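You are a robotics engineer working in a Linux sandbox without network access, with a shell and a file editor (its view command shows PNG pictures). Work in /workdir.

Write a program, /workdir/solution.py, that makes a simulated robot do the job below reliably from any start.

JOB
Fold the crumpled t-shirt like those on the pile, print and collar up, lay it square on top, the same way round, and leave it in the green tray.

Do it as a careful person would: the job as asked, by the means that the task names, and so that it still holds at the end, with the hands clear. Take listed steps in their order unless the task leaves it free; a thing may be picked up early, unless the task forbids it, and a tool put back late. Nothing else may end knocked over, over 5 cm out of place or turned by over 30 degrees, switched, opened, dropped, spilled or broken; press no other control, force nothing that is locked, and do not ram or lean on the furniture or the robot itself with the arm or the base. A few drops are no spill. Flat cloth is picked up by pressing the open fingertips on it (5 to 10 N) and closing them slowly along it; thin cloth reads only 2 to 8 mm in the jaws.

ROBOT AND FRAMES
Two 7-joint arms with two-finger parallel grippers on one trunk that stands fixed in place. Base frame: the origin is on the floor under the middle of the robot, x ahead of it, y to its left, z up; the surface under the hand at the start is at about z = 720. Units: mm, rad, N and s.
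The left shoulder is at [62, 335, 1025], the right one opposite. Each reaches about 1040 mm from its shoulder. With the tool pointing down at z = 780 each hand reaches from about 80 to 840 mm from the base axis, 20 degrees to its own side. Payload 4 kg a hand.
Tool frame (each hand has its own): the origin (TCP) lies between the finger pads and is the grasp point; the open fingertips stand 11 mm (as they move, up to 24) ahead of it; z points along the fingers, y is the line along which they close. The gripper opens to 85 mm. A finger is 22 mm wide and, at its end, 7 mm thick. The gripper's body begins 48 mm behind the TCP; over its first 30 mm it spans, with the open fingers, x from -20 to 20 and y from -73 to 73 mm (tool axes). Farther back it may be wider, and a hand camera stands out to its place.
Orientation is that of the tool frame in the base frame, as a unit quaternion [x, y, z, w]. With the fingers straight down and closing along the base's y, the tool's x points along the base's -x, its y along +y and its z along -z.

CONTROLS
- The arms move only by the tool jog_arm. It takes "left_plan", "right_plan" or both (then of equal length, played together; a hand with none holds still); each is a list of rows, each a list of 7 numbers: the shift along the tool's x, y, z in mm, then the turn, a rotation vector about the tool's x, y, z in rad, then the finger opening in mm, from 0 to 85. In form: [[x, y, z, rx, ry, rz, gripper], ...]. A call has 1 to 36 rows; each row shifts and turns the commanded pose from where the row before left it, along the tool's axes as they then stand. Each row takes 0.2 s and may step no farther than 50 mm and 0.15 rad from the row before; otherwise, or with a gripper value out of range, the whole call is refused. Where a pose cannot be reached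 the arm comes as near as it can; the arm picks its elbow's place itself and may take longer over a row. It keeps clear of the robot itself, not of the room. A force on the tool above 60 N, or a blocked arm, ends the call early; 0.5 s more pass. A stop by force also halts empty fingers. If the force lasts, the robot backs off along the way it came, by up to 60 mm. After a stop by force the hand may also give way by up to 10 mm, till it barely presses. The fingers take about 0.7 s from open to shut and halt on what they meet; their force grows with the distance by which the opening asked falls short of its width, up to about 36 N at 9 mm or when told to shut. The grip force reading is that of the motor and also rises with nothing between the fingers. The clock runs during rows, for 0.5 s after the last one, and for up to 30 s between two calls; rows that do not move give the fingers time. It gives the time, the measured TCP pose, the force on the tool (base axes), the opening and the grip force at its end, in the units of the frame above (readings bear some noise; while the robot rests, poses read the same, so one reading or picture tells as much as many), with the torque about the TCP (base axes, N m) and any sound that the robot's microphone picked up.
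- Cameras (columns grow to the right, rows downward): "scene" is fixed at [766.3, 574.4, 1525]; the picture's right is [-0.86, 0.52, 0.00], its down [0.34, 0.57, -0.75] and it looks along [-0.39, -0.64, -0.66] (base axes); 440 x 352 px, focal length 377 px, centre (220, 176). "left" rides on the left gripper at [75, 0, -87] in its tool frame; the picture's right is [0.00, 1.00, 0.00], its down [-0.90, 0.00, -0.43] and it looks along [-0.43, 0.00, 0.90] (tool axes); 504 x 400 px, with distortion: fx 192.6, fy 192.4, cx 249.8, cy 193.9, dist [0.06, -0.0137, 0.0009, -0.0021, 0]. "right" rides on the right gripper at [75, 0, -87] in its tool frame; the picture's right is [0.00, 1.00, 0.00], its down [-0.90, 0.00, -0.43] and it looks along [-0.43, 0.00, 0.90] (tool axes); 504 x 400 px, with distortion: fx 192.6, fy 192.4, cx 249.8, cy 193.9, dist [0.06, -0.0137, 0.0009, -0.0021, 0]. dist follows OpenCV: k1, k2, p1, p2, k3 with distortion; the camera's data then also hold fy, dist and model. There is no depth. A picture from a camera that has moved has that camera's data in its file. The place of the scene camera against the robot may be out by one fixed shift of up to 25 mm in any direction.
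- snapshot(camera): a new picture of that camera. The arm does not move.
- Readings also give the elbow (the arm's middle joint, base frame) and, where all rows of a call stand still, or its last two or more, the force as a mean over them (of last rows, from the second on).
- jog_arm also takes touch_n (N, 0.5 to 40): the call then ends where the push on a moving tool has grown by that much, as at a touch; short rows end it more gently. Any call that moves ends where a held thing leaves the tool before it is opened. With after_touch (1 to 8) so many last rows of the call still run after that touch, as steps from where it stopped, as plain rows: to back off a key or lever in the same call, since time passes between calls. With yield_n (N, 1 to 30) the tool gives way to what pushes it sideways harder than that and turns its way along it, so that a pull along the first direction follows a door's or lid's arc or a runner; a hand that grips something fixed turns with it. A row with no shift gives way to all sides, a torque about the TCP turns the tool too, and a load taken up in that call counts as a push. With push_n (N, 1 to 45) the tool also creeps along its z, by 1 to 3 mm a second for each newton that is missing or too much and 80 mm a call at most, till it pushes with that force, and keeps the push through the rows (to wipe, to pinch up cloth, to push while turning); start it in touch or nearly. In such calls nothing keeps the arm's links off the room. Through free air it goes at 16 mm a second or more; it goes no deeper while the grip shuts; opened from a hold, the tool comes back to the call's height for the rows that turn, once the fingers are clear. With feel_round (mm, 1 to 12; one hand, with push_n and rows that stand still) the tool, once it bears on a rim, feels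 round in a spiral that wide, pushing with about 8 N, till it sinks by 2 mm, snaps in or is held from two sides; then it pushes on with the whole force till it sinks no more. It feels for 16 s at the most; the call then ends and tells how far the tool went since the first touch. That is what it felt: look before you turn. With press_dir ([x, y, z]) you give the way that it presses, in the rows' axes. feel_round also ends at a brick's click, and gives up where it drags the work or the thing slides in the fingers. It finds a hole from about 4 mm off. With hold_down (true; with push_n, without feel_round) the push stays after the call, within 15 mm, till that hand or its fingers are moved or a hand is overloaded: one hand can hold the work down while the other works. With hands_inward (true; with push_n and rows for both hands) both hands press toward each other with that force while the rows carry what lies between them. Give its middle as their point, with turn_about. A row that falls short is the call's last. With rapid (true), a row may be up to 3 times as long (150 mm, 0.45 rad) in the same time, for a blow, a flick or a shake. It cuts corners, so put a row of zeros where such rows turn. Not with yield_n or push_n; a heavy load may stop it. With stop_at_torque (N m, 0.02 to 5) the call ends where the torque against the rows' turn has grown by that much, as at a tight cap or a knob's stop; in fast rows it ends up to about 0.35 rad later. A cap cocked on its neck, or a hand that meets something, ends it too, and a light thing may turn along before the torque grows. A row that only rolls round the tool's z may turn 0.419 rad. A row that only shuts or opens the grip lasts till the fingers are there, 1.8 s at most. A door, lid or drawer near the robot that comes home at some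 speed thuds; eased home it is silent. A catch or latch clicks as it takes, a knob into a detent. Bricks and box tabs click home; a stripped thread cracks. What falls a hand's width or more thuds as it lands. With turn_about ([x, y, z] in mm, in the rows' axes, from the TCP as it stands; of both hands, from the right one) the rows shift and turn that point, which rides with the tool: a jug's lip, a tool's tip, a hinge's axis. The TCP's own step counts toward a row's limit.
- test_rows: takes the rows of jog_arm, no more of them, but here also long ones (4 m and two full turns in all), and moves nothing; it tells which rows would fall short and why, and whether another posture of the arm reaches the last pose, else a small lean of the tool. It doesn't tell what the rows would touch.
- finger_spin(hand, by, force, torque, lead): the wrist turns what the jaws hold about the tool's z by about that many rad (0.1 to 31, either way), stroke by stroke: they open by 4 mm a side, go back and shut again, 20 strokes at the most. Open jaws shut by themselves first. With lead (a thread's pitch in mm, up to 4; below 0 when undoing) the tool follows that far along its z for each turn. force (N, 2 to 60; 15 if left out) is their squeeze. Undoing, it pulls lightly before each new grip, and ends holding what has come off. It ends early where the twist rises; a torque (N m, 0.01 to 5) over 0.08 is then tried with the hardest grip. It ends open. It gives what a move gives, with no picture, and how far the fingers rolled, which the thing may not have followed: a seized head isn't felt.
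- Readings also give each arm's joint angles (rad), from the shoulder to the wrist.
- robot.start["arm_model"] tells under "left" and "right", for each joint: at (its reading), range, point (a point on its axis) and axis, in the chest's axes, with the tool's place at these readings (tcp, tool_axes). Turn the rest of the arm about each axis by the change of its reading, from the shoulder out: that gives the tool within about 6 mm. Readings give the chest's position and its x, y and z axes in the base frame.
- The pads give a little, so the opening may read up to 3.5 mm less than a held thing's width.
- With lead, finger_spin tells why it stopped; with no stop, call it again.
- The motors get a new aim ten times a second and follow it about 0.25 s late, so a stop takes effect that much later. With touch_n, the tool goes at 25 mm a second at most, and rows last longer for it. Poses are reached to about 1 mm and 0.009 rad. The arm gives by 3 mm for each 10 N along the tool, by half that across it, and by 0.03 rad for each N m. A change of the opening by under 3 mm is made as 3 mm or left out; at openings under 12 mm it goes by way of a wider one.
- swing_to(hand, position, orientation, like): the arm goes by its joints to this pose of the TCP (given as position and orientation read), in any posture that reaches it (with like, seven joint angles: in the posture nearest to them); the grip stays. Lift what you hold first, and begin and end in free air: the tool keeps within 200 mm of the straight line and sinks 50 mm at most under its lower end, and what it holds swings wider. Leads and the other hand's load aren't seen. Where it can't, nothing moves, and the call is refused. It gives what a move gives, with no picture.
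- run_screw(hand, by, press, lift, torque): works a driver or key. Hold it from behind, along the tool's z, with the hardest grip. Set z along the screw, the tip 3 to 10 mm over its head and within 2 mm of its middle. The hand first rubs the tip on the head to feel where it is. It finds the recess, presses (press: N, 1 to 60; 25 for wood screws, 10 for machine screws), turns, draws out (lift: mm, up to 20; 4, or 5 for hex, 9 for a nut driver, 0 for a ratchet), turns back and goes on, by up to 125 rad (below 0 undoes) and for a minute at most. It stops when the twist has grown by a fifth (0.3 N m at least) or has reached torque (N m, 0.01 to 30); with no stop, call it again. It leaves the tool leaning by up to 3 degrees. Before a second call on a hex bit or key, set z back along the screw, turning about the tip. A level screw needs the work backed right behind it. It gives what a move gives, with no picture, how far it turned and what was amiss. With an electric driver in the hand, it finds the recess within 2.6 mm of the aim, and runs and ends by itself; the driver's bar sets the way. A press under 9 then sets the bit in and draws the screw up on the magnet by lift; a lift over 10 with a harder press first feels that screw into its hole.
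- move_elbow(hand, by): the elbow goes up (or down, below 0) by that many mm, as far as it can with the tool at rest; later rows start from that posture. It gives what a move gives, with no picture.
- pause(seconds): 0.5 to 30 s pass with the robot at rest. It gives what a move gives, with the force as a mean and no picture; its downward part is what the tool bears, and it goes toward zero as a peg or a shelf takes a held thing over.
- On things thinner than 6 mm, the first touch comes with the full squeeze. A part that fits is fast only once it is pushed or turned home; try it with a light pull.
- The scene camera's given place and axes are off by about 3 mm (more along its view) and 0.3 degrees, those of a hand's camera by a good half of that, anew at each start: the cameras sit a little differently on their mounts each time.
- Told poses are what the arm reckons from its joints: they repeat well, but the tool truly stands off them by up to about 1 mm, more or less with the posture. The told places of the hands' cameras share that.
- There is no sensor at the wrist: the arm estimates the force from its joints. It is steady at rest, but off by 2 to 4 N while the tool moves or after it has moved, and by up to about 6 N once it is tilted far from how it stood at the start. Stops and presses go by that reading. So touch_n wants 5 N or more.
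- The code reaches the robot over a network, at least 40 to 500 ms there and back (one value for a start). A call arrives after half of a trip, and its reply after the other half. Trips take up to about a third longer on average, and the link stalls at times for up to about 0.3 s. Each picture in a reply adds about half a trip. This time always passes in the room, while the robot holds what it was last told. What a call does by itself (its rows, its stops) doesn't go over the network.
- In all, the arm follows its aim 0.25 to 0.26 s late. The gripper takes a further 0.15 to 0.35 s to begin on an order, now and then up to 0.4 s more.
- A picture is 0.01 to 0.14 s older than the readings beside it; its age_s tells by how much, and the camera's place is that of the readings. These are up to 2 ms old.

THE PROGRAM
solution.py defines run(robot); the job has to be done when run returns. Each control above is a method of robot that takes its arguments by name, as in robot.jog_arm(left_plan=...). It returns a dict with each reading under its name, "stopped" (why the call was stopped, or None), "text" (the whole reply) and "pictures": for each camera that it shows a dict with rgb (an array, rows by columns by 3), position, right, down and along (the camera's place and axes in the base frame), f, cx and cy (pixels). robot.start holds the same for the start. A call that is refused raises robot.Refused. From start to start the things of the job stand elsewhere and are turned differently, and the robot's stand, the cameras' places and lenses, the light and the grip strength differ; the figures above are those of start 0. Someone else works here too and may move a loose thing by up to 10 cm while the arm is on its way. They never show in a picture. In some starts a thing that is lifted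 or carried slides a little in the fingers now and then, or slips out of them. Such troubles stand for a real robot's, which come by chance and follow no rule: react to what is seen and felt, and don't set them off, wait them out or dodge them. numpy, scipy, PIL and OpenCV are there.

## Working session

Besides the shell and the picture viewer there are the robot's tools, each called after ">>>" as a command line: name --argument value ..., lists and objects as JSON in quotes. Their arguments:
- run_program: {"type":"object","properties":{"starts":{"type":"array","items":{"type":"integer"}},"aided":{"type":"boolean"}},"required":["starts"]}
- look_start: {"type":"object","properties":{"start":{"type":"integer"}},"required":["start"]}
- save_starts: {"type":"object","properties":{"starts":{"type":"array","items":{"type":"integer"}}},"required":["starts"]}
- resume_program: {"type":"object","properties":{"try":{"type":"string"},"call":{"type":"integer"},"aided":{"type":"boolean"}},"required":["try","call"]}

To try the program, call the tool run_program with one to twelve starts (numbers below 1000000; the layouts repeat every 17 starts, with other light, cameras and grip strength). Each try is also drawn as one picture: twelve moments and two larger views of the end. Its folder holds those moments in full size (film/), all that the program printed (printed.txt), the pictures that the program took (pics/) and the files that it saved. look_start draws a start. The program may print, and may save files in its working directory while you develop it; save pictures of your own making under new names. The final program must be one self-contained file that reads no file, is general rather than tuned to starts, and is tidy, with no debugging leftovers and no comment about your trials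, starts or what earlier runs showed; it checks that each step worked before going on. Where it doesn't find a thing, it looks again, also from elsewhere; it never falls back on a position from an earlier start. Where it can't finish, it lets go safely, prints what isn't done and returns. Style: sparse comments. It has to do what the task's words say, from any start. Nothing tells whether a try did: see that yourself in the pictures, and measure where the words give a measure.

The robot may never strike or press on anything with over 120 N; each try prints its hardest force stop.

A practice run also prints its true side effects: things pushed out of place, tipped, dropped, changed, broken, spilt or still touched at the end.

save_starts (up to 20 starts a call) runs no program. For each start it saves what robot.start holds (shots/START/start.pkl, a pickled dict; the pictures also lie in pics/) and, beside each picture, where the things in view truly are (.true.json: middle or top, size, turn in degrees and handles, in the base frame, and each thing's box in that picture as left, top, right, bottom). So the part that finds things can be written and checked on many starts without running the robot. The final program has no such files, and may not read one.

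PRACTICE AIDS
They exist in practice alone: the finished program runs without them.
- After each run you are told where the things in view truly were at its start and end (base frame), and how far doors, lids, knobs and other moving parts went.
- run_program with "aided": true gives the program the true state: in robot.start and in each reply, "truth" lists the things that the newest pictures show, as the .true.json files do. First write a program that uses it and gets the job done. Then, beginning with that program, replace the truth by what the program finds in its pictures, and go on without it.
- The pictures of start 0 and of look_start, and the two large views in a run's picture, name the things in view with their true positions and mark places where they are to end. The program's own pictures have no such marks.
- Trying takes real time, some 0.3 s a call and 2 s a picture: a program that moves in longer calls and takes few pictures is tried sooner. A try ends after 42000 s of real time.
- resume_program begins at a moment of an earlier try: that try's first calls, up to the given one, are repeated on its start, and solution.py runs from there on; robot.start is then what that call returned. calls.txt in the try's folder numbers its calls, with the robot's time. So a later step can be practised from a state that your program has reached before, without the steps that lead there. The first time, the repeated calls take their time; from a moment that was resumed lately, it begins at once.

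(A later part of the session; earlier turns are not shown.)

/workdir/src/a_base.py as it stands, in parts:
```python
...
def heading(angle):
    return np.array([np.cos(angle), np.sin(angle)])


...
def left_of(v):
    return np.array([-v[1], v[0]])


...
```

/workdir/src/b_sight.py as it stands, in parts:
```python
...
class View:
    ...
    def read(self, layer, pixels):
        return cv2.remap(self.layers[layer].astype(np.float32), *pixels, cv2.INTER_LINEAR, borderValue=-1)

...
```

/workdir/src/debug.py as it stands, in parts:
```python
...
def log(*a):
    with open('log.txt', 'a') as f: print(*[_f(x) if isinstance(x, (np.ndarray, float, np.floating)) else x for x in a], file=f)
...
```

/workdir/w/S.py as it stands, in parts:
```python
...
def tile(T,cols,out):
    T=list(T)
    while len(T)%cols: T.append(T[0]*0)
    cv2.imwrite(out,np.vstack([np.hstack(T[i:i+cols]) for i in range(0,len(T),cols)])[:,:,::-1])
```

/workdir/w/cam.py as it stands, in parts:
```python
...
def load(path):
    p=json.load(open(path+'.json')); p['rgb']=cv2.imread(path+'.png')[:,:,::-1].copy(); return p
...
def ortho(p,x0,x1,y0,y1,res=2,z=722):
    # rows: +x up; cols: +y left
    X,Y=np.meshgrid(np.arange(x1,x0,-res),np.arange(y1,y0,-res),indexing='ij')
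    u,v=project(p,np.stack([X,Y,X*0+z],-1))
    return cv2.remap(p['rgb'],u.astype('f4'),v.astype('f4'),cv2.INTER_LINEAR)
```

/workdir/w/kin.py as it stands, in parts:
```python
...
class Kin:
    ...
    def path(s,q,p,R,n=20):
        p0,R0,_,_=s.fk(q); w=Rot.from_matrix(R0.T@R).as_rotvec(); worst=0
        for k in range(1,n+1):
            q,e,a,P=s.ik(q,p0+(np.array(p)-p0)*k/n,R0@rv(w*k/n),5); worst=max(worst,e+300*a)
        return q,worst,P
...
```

>>> run_program --starts '[68,69,70,71,73,74,76,78,79,80,81,83]' --aided true

```text
start 68: the program ran to its end; ended at 298 s after 159 calls; force stops 0; side effects: none; picture: runs/010_start68/film.png
truly, at the start (base frame, mm): shirt tray top [645.0, -444.0, 724.0], turned 38.0 degrees; yellow t-shirt middle [432.0, 206.0, 755.0], its own corners (two of the hem, then the upper outer ends) [[421.0, 106.0, 729.0], [464.0, 188.0, 725.0], [523.0, 247.0, 730.0], [333.0, 205.0, 725.0]], the middle of its top edge [435.0, 305.0, 730.0], 22% lying open; folded yellow t-shirt middle [646.0, -452.0, 754.0], turned 39.0 degrees; folded yellow t-shirt middle [654.0, -445.0, 734.0], turned 37.0 degrees; green tray middle [645.0, -444.0, 750.0], turned 38.0 degrees; washing basket middle [426.0, 208.0, 742.0], turned -111.0 degrees
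truly, at the end (base frame, mm): yellow t-shirt middle [665.0, -444.0, 778.0], its own corners (two of the hem, then the upper outer ends) [[552.0, -445.0, 774.0], [663.0, -346.0, 766.0], [690.0, -397.0, 780.0], [636.0, -420.0, 780.0]], the middle of its top edge [609.0, -356.0, 764.0], 30% lying open; folded yellow t-shirt middle [652.0, -451.0, 754.0], turned 40.0 degrees; green tray middle [649.0, -442.0, 750.0], turned 38.0 degrees; folded yellow t-shirt middle [659.0, -445.0, 734.0], turned 37.0 degrees; washing basket middle [428.0, 208.0, 742.0], turned -110.0 degrees

start 69: the program ran to its end; ended at 214 s after 140 calls; force stops 0; side effects: none; picture: runs/010_start69/film.png
truly, at the start (base frame, mm): shirt tray top [728.0, -159.0, 724.0], turned 79.0 degrees; yellow t-shirt middle [376.0, 440.0, 755.0], its own corners (two of the hem, then the upper outer ends) [[383.0, 339.0, 729.0], [411.0, 428.0, 725.0], [458.0, 497.0, 730.0], [279.0, 421.0, 725.0]], the middle of its top edge [361.0, 538.0, 730.0], 23% lying open; washing basket middle [370.0, 441.0, 742.0], turned -100.0 degrees; folded yellow t-shirt middle [734.0, -165.0, 754.0], turned 80.0 degrees; folded yellow t-shirt middle [731.0, -157.0, 734.0], turned 78.0 degrees; green tray middle [728.0, -159.0, 750.0], turned 79.0 degrees
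truly, at the end (base frame, mm): yellow t-shirt middle [835.0, -150.0, 764.0], its own corners (two of the hem, then the upper outer ends) [[666.0, -201.0, 790.0], [661.0, -103.0, 781.0], [945.0, -92.0, 757.0], [912.0, -223.0, 760.0]], the middle of its top edge [966.0, -132.0, 722.0], 50% lying open; washing basket middle [370.0, 441.0, 742.0], turned -100.0 degrees

start 70: the program ran to its end; ended at 255 s after 159 calls; force stops 0; side effects: none; picture: runs/010_start70/film.png
truly, at the start (base frame, mm): shirt tray top [669.0, -712.0, 724.0], turned 41.0 degrees; yellow t-shirt middle [433.0, -100.0, 755.0], its own corners (two of the hem, then the upper outer ends) [[425.0, -200.0, 729.0], [465.0, -117.0, 725.0], [522.0, -56.0, 730.0], [334.0, -104.0, 725.0]], the middle of its top edge [432.0, -1.0, 730.0], 23% lying open; washing basket middle [427.0, -98.0, 742.0], turned -109.0 degrees; folded yellow t-shirt middle [671.0, -720.0, 754.0], turned 42.0 degrees; folded yellow t-shirt middle [680.0, -714.0, 734.0], turned 40.0 degrees; green tray middle [669.0, -712.0, 750.0], turned 41.0 degrees
truly, at the end (base frame, mm): yellow t-shirt middle [717.0, -729.0, 784.0], its own corners (two of the hem, then the upper outer ends) [[606.0, -730.0, 782.0], [662.0, -625.0, 797.0], [766.0, -718.0, 773.0], [718.0, -768.0, 799.0]], the middle of its top edge [731.0, -660.0, 790.0], 30% lying open

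start 71: the program ran to its end; ended at 277 s after 173 calls; force stops 0; side effects: none; picture: runs/010_start71/film.png
truly, at the start (base frame, mm): shirt tray top [613.0, 201.0, 724.0], turned 155.0 degrees; yellow t-shirt middle [404.0, 549.0, 755.0], its own corners (two of the hem, then the upper outer ends) [[431.0, 452.0, 729.0], [440.0, 544.0, 725.0], [473.0, 621.0, 730.0], [312.0, 512.0, 725.0]], the middle of its top edge [369.0, 642.0, 730.0], 22% lying open; washing basket middle [397.0, 549.0, 742.0], turned -89.0 degrees; folded yellow t-shirt middle [620.0, 205.0, 754.0], turned 156.0 degrees; folded yellow t-shirt middle [611.0, 207.0, 734.0], turned 154.0 degrees; green tray middle [613.0, 201.0, 750.0], turned 155.0 degrees
truly, at the end (base frame, mm): yellow t-shirt middle [619.0, 217.0, 778.0], its own corners (two of the hem, then the upper outer ends) [[625.0, 110.0, 782.0], [535.0, 163.0, 779.0], [576.0, 240.0, 773.0], [664.0, 211.0, 777.0]], the middle of its top edge [578.0, 135.0, 770.0], 29% lying open; washing basket middle [398.0, 550.0, 742.0], turned -90.0 degrees; folded yellow t-shirt middle [610.0, 198.0, 754.0], turned 155.0 degrees; folded yellow t-shirt middle [601.0, 200.0, 734.0], turned 153.0 degrees; green tray middle [605.0, 199.0, 750.0], turned 155.0 degrees

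start 73: the program ran to its end; ended at 252 s after 160 calls; force stops 0; side effects: none; picture: runs/010_start73/film.png
truly, at the start (base frame, mm): shirt tray top [706.0, -485.0, 724.0], turned -71.0 degrees; yellow t-shirt middle [451.0, 217.0, 755.0], its own corners (two of the hem, then the upper outer ends) [[457.0, 116.0, 729.0], [485.0, 205.0, 725.0], [533.0, 273.0, 730.0], [353.0, 199.0, 725.0]], the middle of its top edge [436.0, 315.0, 730.0], 23% lying open; folded yellow t-shirt middle [699.0, -484.0, 754.0], turned -69.0 degrees; washing basket middle [444.0, 218.0, 742.0], turned -101.0 degrees; green tray middle [706.0, -485.0, 750.0], turned -71.0 degrees; folded yellow t-shirt middle [706.0, -484.0, 734.0], turned -72.0 degrees
truly, at the end (base frame, mm): yellow t-shirt middle [602.0, -449.0, 771.0], its own corners (two of the hem, then the upper outer ends) [[743.0, -416.0, 780.0], [754.0, -526.0, 787.0], [532.0, -513.0, 738.0], [541.0, -376.0, 768.0]], the middle of its top edge [477.0, -400.0, 730.0], 40% lying open; washing basket middle [444.0, 218.0, 742.0], turned -101.0 degrees; folded yellow t-shirt middle [699.0, -484.0, 754.0], turned -69.0 degrees; folded yellow t-shirt middle [706.0, -484.0, 734.0], turned -72.0 degrees; green tray middle [707.0, -485.0, 750.0], turned -70.0 degrees

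start 74: the program ran to its end; ended at 271 s after 149 calls; force stops 0; side effects: none; picture: runs/010_start74/film.png
truly, at the start (base frame, mm): shirt tray top [703.0, -355.0, 724.0], turned -67.0 degrees; yellow t-shirt middle [520.0, 386.0, 755.0], its own corners (two of the hem, then the upper outer ends) [[504.0, 287.0, 729.0], [551.0, 366.0, 725.0], [613.0, 422.0, 730.0], [421.0, 390.0, 725.0]], the middle of its top edge [528.0, 485.0, 730.0], 23% lying open; washing basket middle [514.0, 388.0, 742.0], turned -114.0 degrees; folded yellow t-shirt middle [695.0, -354.0, 754.0], turned -66.0 degrees; folded yellow t-shirt middle [702.0, -354.0, 734.0], turned -68.0 degrees; green tray middle [703.0, -355.0, 750.0], turned -67.0 degrees
truly, at the end (base frame, mm): yellow t-shirt middle [681.0, -354.0, 777.0], its own corners (two of the hem, then the upper outer ends) [[737.0, -290.0, 778.0], [772.0, -367.0, 772.0], [673.0, -381.0, 770.0], [641.0, -322.0, 773.0]], the middle of its top edge [778.0, -316.0, 766.0], 32% lying open; washing basket middle [516.0, 390.0, 742.0], turned -114.0 degrees; folded yellow t-shirt middle [699.0, -351.0, 754.0], turned -65.0 degrees; green tray middle [704.0, -354.0, 750.0], turned -67.0 degrees; folded yellow t-shirt middle [706.0, -352.0, 734.0], turned -68.0 degrees

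start 76: the program ran to its end; ended at 347 s after 174 calls; force stops 0; side effects: none; picture: runs/010_start76/film.png
truly, at the start (base frame, mm): shirt tray top [553.0, -288.0, 724.0], turned -66.0 degrees; yellow t-shirt middle [440.0, 339.0, 755.0], its own corners (two of the hem, then the upper outer ends) [[472.0, 244.0, 729.0], [476.0, 336.0, 725.0], [504.0, 415.0, 730.0], [350.0, 297.0, 725.0]], the middle of its top edge [400.0, 430.0, 730.0], 23% lying open; folded yellow t-shirt middle [545.0, -287.0, 754.0], turned -64.0 degrees; washing basket middle [433.0, 338.0, 742.0], turned -86.0 degrees; folded yellow t-shirt middle [552.0, -288.0, 734.0], turned -67.0 degrees; green tray middle [553.0, -288.0, 750.0], turned -66.0 degrees
truly, at the end (base frame, mm): yellow t-shirt middle [557.0, -279.0, 776.0], its own corners (two of the hem, then the upper outer ends) [[611.0, -192.0, 778.0], [654.0, -299.0, 773.0], [602.0, -264.0, 772.0], [560.0, -239.0, 770.0]], the middle of its top edge [635.0, -222.0, 769.0], 31% lying open; folded yellow t-shirt middle [544.0, -286.0, 754.0], turned -64.0 degrees; washing basket middle [435.0, 339.0, 742.0], turned -86.0 degrees; folded yellow t-shirt middle [551.0, -287.0, 734.0], turned -67.0 degrees; green tray middle [554.0, -286.0, 750.0], turned -65.0 degrees

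start 78: the program ran to its end; ended at 289 s after 177 calls; force stops 0; side effects: none; picture: runs/010_start78/film.png
truly, at the start (base frame, mm): shirt tray top [546.0, -276.0, 724.0], turned -81.0 degrees; yellow t-shirt middle [508.0, 373.0, 755.0], its own corners (two of the hem, then the upper outer ends) [[554.0, 283.0, 729.0], [545.0, 376.0, 725.0], [562.0, 457.0, 730.0], [426.0, 318.0, 725.0]], the middle of its top edge [456.0, 458.0, 730.0], 23% lying open; washing basket middle [502.0, 372.0, 742.0], turned -78.0 degrees; folded yellow t-shirt middle [539.0, -273.0, 754.0], turned -79.0 degrees; folded yellow t-shirt middle [546.0, -275.0, 734.0], turned -82.0 degrees; green tray middle [546.0, -276.0, 750.0], turned -81.0 degrees
truly, at the end (base frame, mm): shirt tray top [546.0, -276.0, 724.0], turned -80.0 degrees; yellow t-shirt middle [511.0, -260.0, 776.0], its own corners (two of the hem, then the upper outer ends) [[596.0, -225.0, 766.0], [460.0, -198.0, 763.0], [506.0, -296.0, 767.0], [525.0, -260.0, 766.0]], the middle of its top edge [624.0, -239.0, 766.0], 33% lying open; washing basket middle [501.0, 374.0, 742.0], turned -77.0 degrees; folded yellow t-shirt middle [538.0, -273.0, 754.0], turned -79.0 degrees; folded yellow t-shirt middle [546.0, -274.0, 734.0], turned -82.0 degrees; green tray middle [546.0, -276.0, 750.0], turned -80.0 degrees

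start 79: the program ran to its end; ended at 246 s after 141 calls; force stops 0; side effects: none; picture: runs/010_start79/film.png
truly, at the start (base frame, mm): shirt tray top [501.0, -169.0, 724.0], turned -63.0 degrees; yellow t-shirt middle [429.0, 493.0, 755.0], its own corners (two of the hem, then the upper outer ends) [[425.0, 392.0, 729.0], [462.0, 478.0, 725.0], [517.0, 541.0, 730.0], [330.0, 485.0, 725.0]], the middle of its top edge [424.0, 592.0, 730.0], 22% lying open; washing basket middle [423.0, 495.0, 742.0], turned -107.0 degrees; folded yellow t-shirt middle [493.0, -169.0, 754.0], turned -61.0 degrees; green tray middle [501.0, -169.0, 750.0], turned -63.0 degrees; folded yellow t-shirt middle [500.0, -171.0, 734.0], turned -64.0 degrees
truly, at the end (base frame, mm): shirt tray top [503.0, -171.0, 724.0], turned -63.0 degrees; yellow t-shirt middle [505.0, -169.0, 776.0], its own corners (two of the hem, then the upper outer ends) [[562.0, -80.0, 771.0], [611.0, -174.0, 771.0], [526.0, -180.0, 770.0], [500.0, -166.0, 770.0]], the middle of its top edge [586.0, -117.0, 770.0], 31% lying open; washing basket middle [423.0, 495.0, 742.0], turned -107.0 degrees; folded yellow t-shirt middle [493.0, -172.0, 754.0], turned -62.0 degrees; folded yellow t-shirt middle [500.0, -174.0, 734.0], turned -64.0 degrees; green tray middle [503.0, -171.0, 750.0], turned -63.0 degrees

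start 80: the program ran to its end; ended at 308 s after 157 calls; force stops 0; side effects: none; picture: runs/010_start80/film.png
truly, at the start (base frame, mm): shirt tray top [635.0, -622.0, 724.0], turned 148.0 degrees; yellow t-shirt middle [394.0, 139.0, 755.0], its own corners (two of the hem, then the upper outer ends) [[414.0, 40.0, 729.0], [430.0, 131.0, 725.0], [468.0, 206.0, 730.0], [300.0, 107.0, 725.0]], the middle of its top edge [366.0, 234.0, 730.0], 23% lying open; washing basket middle [388.0, 139.0, 742.0], turned -93.0 degrees; folded yellow t-shirt middle [642.0, -619.0, 754.0], turned 149.0 degrees; folded yellow t-shirt middle [636.0, -615.0, 734.0], turned 146.0 degrees; green tray middle [635.0, -622.0, 750.0], turned 148.0 degrees
truly, at the end (base frame, mm): yellow t-shirt middle [638.0, -619.0, 778.0], its own corners (two of the hem, then the upper outer ends) [[661.0, -724.0, 768.0], [539.0, -655.0, 772.0], [587.0, -597.0, 774.0], [632.0, -642.0, 771.0]], the middle of its top edge [581.0, -700.0, 758.0], 30% lying open; folded yellow t-shirt middle [645.0, -616.0, 754.0], turned 148.0 degrees; folded yellow t-shirt middle [640.0, -612.0, 734.0], turned 146.0 degrees; washing basket middle [387.0, 140.0, 742.0], turned -93.0 degrees; green tray middle [636.0, -623.0, 750.0], turned 147.0 degrees

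start 81: the program ran to its end; ended at 290 s after 182 calls; force stops 0; side effects: none; picture: runs/010_start81/film.png
truly, at the start (base frame, mm): shirt tray top [661.0, -395.0, 724.0], turned -67.0 degrees; yellow t-shirt middle [656.0, 257.0, 755.0], its own corners (two of the hem, then the upper outer ends) [[638.0, 157.0, 729.0], [686.0, 237.0, 725.0], [749.0, 291.0, 730.0], [557.0, 263.0, 725.0]], the middle of its top edge [665.0, 355.0, 730.0], 22% lying open; folded yellow t-shirt middle [654.0, -393.0, 754.0], turned -66.0 degrees; folded yellow t-shirt middle [661.0, -394.0, 734.0], turned -69.0 degrees; green tray middle [661.0, -395.0, 750.0], turned -67.0 degrees; washing basket middle [650.0, 259.0, 742.0], turned -115.0 degrees
truly, at the end (base frame, mm): shirt tray top [664.0, -393.0, 724.0], turned -67.0 degrees; yellow t-shirt middle [641.0, -414.0, 782.0], its own corners (two of the hem, then the upper outer ends) [[672.0, -471.0, 766.0], [731.0, -404.0, 771.0], [636.0, -486.0, 794.0], [653.0, -392.0, 766.0]], the middle of its top edge [742.0, -403.0, 766.0], 28% lying open; folded yellow t-shirt middle [656.0, -391.0, 754.0], turned -66.0 degrees; folded yellow t-shirt middle [663.0, -392.0, 734.0], turned -68.0 degrees; green tray middle [664.0, -393.0, 750.0], turned -67.0 degrees; washing basket middle [649.0, 257.0, 742.0], turned -115.0 degrees

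start 83: the program ran to its end; ended at 259 s after 155 calls; force stops 0; side effects: none; picture: runs/010_start83/film.png
truly, at the start (base frame, mm): yellow t-shirt middle [525.0, 125.0, 755.0], its own corners (two of the hem, then the upper outer ends) [[513.0, 24.0, 729.0], [557.0, 106.0, 725.0], [616.0, 165.0, 730.0], [426.0, 124.0, 725.0]], the middle of its top edge [528.0, 224.0, 730.0], 23% lying open; washing basket middle [519.0, 127.0, 742.0], turned -111.0 degrees
truly, at the end (base frame, mm): shirt tray top [651.0, -746.0, 724.0], turned 99.0 degrees; yellow t-shirt middle [740.0, -695.0, 770.0], its own corners (two of the hem, then the upper outer ends) [[596.0, -821.0, 797.0], [571.0, -716.0, 784.0], [829.0, -594.0, 760.0], [843.0, -696.0, 767.0]], the middle of its top edge [856.0, -627.0, 722.0], 44% lying open; washing basket middle [521.0, 130.0, 742.0], turned -111.0 degrees
```

```bash
cd /workdir; mkdir -p old/v3; cp -r src solution.py old/v3/; for r in runs/010_start*; do echo "=== $r"; grep -E '^(VARIANT|BUNDLE|DOCK|STACKED|TROUBLE|slid|FOLDED|MOVE)' $r/log.txt | cut -c1-150; cat $r/printed.txt | tail -3; done
```

```text
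=== runs/010_start68
VARIANT {'end': -1, 'face': -1, 'arch': 0.3, 'bite': 30}
slid basket -1.68 2.16 0.00
MOVE tip
MOVE ends
MOVE shoulders
MOVE hem
FOLDED 0.94 458 0.28 1.61 flaw 11
FOLDED 0.96 464 -0.64 1.62 flaw 7.00
BUNDLE 460 97 1.63 189 181 None
DOCK 400 -200 0.80
slid tray 1.10 -2.13 -0.01
BUNDLE 459 97 1.63 189 180 None
STACKED
slid tray 4.05 2.11 -0.00
slid basket 1.64 0.67 0.00
=== runs/010_start69
VARIANT {'end': 1, 'face': -1, 'arch': 0.3, 'bite': 36}
slid tray 0.43 -0.28 0.00
MOVE tip
MOVE ends
MOVE hem
FOLDED 0.92 465 23 1.58 flaw 8.99
FOLDED 0.94 471 23 1.57 flaw 7.79
BUNDLE 474 131 1.54 193 186 None
DOCK 400 -220 1.25
slid tray 3.21 1.77 -0.00
BUNDLE 474 130 1.57 192 184 None
STACKED
slid tray 0.73 3.10 0.01
=== runs/010_start70
VARIANT {'end': 1, 'face': -1, 'arch': 0.3, 'bite': 36}
slid basket -0.96 -0.14 -0.00
MOVE tip
MOVE ends
MOVE shoulders
MOVE hem
FOLDED 0.98 480 -112 1.40 flaw 8.57
FOLDED 0.95 483 -113 1.40 flaw 11
BUNDLE 505 -16 1.39 192 196 None
DOCK 400 -320 0.80
slid tray -5.92 -0.12 -0.01
BUNDLE 505 -16 1.39 192 197 None
STACKED
slid tray 2.25 1.21 -0.01
slid basket 1.85 0.85 -0.00
=== runs/010_start71
VARIANT {'end': 1, 'face': 1, 'arch': 0.3, 'bite': 36}
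slid basket 2.00 -1.00 -0.00
slid tray -3.14 -0.36 -0.00
MOVE tip
MOVE ends
MOVE shoulders
MOVE hem
FOLDED 0.95 443 -38 1.58 flaw 8.82
FOLDED 1.00 444 -39 1.58 flaw 7.00
BUNDLE 446 -142 -1.55 185 182 10 0.93
DOCK 400 200 0.80
slid tray -1.23 -0.14 -0.00
BUNDLE 446 -142 -1.55 185 183 10 0.52
STACKED
slid tray -7.63 -2.90 -0.01
slid basket 1.00 1.00 -0.00
=== runs/010_start73
VARIANT {'end': 1, 'face': -1, 'arch': 0.3, 'bite': 36}
slid basket -1.17 -0.38 -0.00
MOVE tip
MOVE ends
MOVE shoulders
MOVE hem
FOLDED 0.92 501 -84 1.40 flaw 14
FOLDED 0.95 501 -85 1.40 flaw 15
BUNDLE 522 11 1.38 189 178 None
DOCK 440 -300 -0.80
slid tray 0.80 4.60 0.00
BUNDLE 522 11 1.38 190 178 None
STACKED
slid tray 2.41 5.40 0.01
slid basket 0.04 -0.16 -0.00
=== runs/010_start74
VARIANT {'end': 1, 'face': 1, 'arch': 0.3, 'bite': 36}
slid basket 1.50 1.04 -0.01
MOVE tip
MOVE ends
MOVE hem
FOLDED 0.92 550 54 -1.53 flaw 7.79
FOLDED 0.99 551 54 -1.56 flaw 5.39
BUNDLE 549 160 1.58 184 186 17 0.74
DOCK 460 -180 0.80
slid tray 0.91 0.77 -0.00
BUNDLE 551 160 1.58 184 186 17 2.48
STACKED
slid tray 1.26 1.40 0.00
slid basket 1.57 1.79 -0.00
=== runs/010_start76
VARIANT {'end': -1, 'face': 1, 'arch': 0.3, 'bite': 30}
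slid basket 0.48 0.82 -0.00
slid tray -0.40 3.62 -0.00
MOVE tip
MOVE ends
MOVE shoulders
MOVE hem
FOLDED 0.93 505 2.62 -1.52 flaw 11
FOLDED 0.99 506 3.78 -1.52 flaw 7.23
BUNDLE 500 117 1.63 190 184 16 9
DOCK 420 -220 0.80
slid tray -1.05 -0.48 -0.01
BUNDLE 500 115 1.63 191 183 17 9
STACKED
slid tray 1.28 1.62 0.00
slid basket 1.62 0.29 -0.00
=== runs/010_start78
VARIANT {'end': 1, 'face': 1, 'arch': 0.3, 'bite': 36}
slid basket -1.15 2.07 0.00
slid tray 0.43 4.41 0.00
MOVE tip
MOVE ends
MOVE shoulders
MOVE hem
FOLDED 0.92 568 2.69 -1.54 flaw 10
FOLDED 0.98 571 1.68 -1.55 flaw 7.79
BUNDLE 572 114 1.60 190 188 23 16
DOCK 480 -220 0.80
slid tray -0.30 -1.29 -0.01
BUNDLE 572 113 1.59 187 187 23 16
STACKED
slid tray -0.41 0.59 0.01
slid basket -0.65 2.29 0.00
=== runs/010_start79
VARIANT {'end': -1, 'face': 1, 'arch': 0.3, 'bite': 30}
slid tray 1.29 -3.06 -0.01
MOVE tip
MOVE ends
MOVE hem
FOLDED 0.94 487 3.59 -1.51 flaw 9.00
FOLDED 0.99 487 2.95 -1.51 flaw 6.19
BUNDLE 483 110 1.66 192 189 16 5.27
DOCK 400 -220 0.80
slid tray -2.08 -3.76 -0.01
BUNDLE 482 109 1.66 194 189 16 5.03
STACKED
slid tray 2.45 -1.71 -0.00
=== runs/010_start80
VARIANT {'end': -1, 'face': -1, 'arch': 0.3, 'bite': 30}
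slid basket 0.46 0.23 0.00
MOVE tip
MOVE ends
MOVE shoulders
MOVE hem
FOLDED 0.93 463 -2.67 1.59 flaw 13
FOLDED 0.94 463 -3.92 1.59 flaw 14
BUNDLE 466 89 1.53 178 193 None
DOCK 400 -220 0.40
slid tray 0.76 -3.46 -0.00
BUNDLE 466 87 1.57 181 192 None
STACKED
slid tray 1.39 -0.82 -0.00
slid basket -0.83 1.33 -0.00
=== runs/010_start81
VARIANT {'end': 1, 'face': 1, 'arch': 0.3, 'bite': 36}
slid basket 0.29 0.06 0.00
MOVE tip
MOVE ends
MOVE tip
MOVE ends
MOVE shoulders
MOVE hem
FOLDED 0.69 637 68 -1.65 flaw 19
FOLDED 0.90 634 68 -1.64 flaw 12
BUNDLE 637 182 1.57 184 178 10 -17
DOCK 560 -140 0.80
slid tray 0.05 0.48 0.01
BUNDLE 637 181 1.57 186 178 10 -17
STACKED
slid tray 1.83 2.07 0.00
slid basket -1.03 -1.91 0.00
=== runs/010_start83
VARIANT {'end': 1, 'face': -1, 'arch': 0.3, 'bite': 36}
slid basket 1.16 0.76 -0.00
MOVE tip
MOVE ends
MOVE hem
FOLDED 0.93 552 -100 1.39 flaw 6.99
FOLDED 0.92 548 -99 1.41 flaw 7.00
BUNDLE 565 -5.21 1.40 189 173 None
DOCK 460 -320 0
slid tray 0.87 -0.17 -0.01
BUNDLE 565 -5.90 1.40 190 173 None
STACKED
slid tray -4.45 -1.11 -0.01
slid basket 1.47 3.49 -0.00
```

```bash
cd /workdir; cat w/t11.py; cat w/seq.py; ls runs/010_start79/pics | grep png | tail -30; ls runs/010_start79 runs/010_start79/film
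```

```text
# bundle on the table, pile before, pile after
import sys; sys.path.insert(0,'/workdir/w')
from seq import *
T=[]
for run in sys.argv[2:]:
    L=open(f'/workdir/runs/{run}/log.txt').read().split('\n')
    B=[l.split() for l in L if l.startswith('BUNDLE')][-1]; P=[l.split() for l in L if l.startswith('pile')][-1]
    fs=sorted(glob.glob(f'/workdir/runs/{run}/pics/*.png'))
    sc=[i for i,f in enumerate(fs) if f.endswith('scene.png')][-1]
    def o(f,c,z,lab):
        c=np.array(c,float); im=ortho(load(f[:-4]),c[0]-170,c[0]+170,c[1]-170,c[1]+170,1.0,z).copy(); cv2.putText(im,lab,(3,14),0,.45,(255,255,255)); return im
    def rect(im,ang,l,w):
        u=heading(ang); v=left_of(u); q=[a*u*l/2+b*v*w/2 for a,b in ((1,1),(1,-1),(-1,-1),(-1,1))]
        cv2.polylines(im,[np.array([(170-p[1],170-p[0]) for p in q]).astype('i4')],True,(255,0,0),1); return im
    T+=[rect(o(fs[sc-3],B[1:3],745,run+' bundle'),float(B[3]),float(B[4]),float(B[5])),rect(o(fs[sc-1],P[1:3],764,'pile'),float(P[3]),float(P[4]),float(P[5])),
        rect(o(fs[sc+1],P[1:3],785,'after'),float(P[3]),190,175)]
    s=cv2.imread(fs[sc])[:,:,::-1]; T.append(cv2.resize(s,(425,340))[:,:340].copy())
tile(T,4,sys.argv[1])
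# seq.py out cols scale run... : ortho maps of every two-hand look on the cloth
import sys; sys.path.insert(0,'/workdir/w')
from S import *
import re
def looks(run):
    fs=sorted(glob.glob(f'/workdir/runs/{run}/pics/*.png')); out=[]
    for a,b in zip(fs,fs[1:]):
        if a.endswith('left.png') and b.endswith('right.png') and int(os.path.basename(b)[:3])==int(os.path.basename(a)[:3])+1 and int(os.path.basename(a)[:3])>5: out.append((a[:-4],b[:-4]))
    return out
def stage(run):
    for l in open(f'/workdir/runs/{run}/log.txt'):
        if l.startswith('stage'): return np.array([float(x) for x in l.split()[3:5]])
if __name__=='__main__':
    out,cols,scale=sys.argv[1],int(sys.argv[2]),float(sys.argv[3]); T=[]
    for run in sys.argv[4:]:
        sel=None
        if ':' in run: run,sel=run.split(':'); sel=[int(x) for x in sel.split(',')]
        c=stage(run); L=looks(run)
        for k,(a,b) in enumerate(L):
            if sel is not None and k not in sel and k-len(L) not in sel: continue
            m=rgbmap(load(a),724).astype(float); n=rgbmap(load(b),724).astype(float)
            w=np.clip(0.5+(GRID[...,1]-c[1])/60,0,1)[...,None]
            T.append(crop((m*w+n*(1-w)).astype('u1'),c,270,270,scale,f'{run[4:]} #{k}'))
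    tile(T,cols,out)
071_right.png
077_scene.png
080_left.png
081_right.png
088_scene.png
091_left.png
092_right.png
104_scene.png
107_left.png
108_right.png
111_right.png
113_right.png
115_right.png
117_right.png
126_right.png
128_right.png
130_right.png
132_right.png
135_left.png
136_right.png
138_left.png
140_left.png
147_scene.png
150_right.png
152_right.png
153_scene.png
155_right.png
157_right.png
165_right.png
167_right.png
runs/010_start79:
calls.txt
film
film.png
log.txt
pics
printed.txt
solution.py

runs/010_start79/film:
00_0s.png
01_17s.png
02_42s.png
03_58s.png
04_71s.png
05_93s.png
06_111s.png
07_127s.png
08_154s.png
09_175s.png
10_217s.png
11_246s.png
```

```bash
cd /workdir; cat > w/t11.py <<'EOF'
# bundle on the table, scene at the end of the carry, pile after (two views)
import sys; sys.path.insert(0,'/workdir/w')
from seq import *
T=[]
for run in sys.argv[2:]:
    L=open(f'/workdir/runs/{run}/log.txt').read().split('\n')
    k=[i for i,l in enumerate(L) if l.startswith('STACKED')][0]
    B=[l.split() for l in L[:k] if l.startswith('BUNDLE')][-1]; P=[l.split() for l in L[:k] if l.startswith('pile')][-1]
    fs=sorted(glob.glob(f'/workdir/runs/{run}/pics/*.png'))
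    sc=[i for i,f in enumerate(fs) if f.endswith('scene.png')][-2]
    def o(f,c,z,lab):
        c=np.array(c,float); im=ortho(load(f[:-4]),c[0]-170,c[0]+170,c[1]-170,c[1]+170,1.0,z).copy(); cv2.putText(im,lab,(3,14),0,.45,(255,255,255)); return im
    def rect(im,ang,l,w):
        u=heading(ang); v=left_of(u); q=[a*u*l/2+b*v*w/2 for a,b in ((1,1),(1,-1),(-1,-1),(-1,1))]
        cv2.polylines(im,[np.array([(170-p[1],170-p[0]) for p in q]).astype('i4')],True,(255,0,0),1)
        cv2.line(im,(170,170),(int(170-u[1]*l/2),int(170-u[0]*l/2)),(255,0,0),1); return im
    V=L[0].replace('VARIANT','').replace("'",'')[:22]
    T+=[rect(o(fs[sc-1],B[1:3],745,run+V),float(B[3]),float(B[4]),float(B[5]))]
    s=cv2.imread(fs[sc])[:,:,::-1]; T.append(cv2.resize(s,(425,340))[:,:340].copy())
    T+=[rect(o(fs[sc+1],P[1:3],785,'after'),float(P[3]),199,180),rect(o(fs[sc+2],P[1:3],785,'after'),float(P[3]),199,180)]
tile(T,4,sys.argv[1])
EOF
python3 w/t11.py w/a.png 010_start76 010_start79 010_start68 010_start80; python3 w/t11.py w/b.png 010_start71 010_start74 010_start78 010_start81; python3 w/t11.py w/c.png 010_start69 010_start70 010_start73 010_start83
```

```text
(no output)
```

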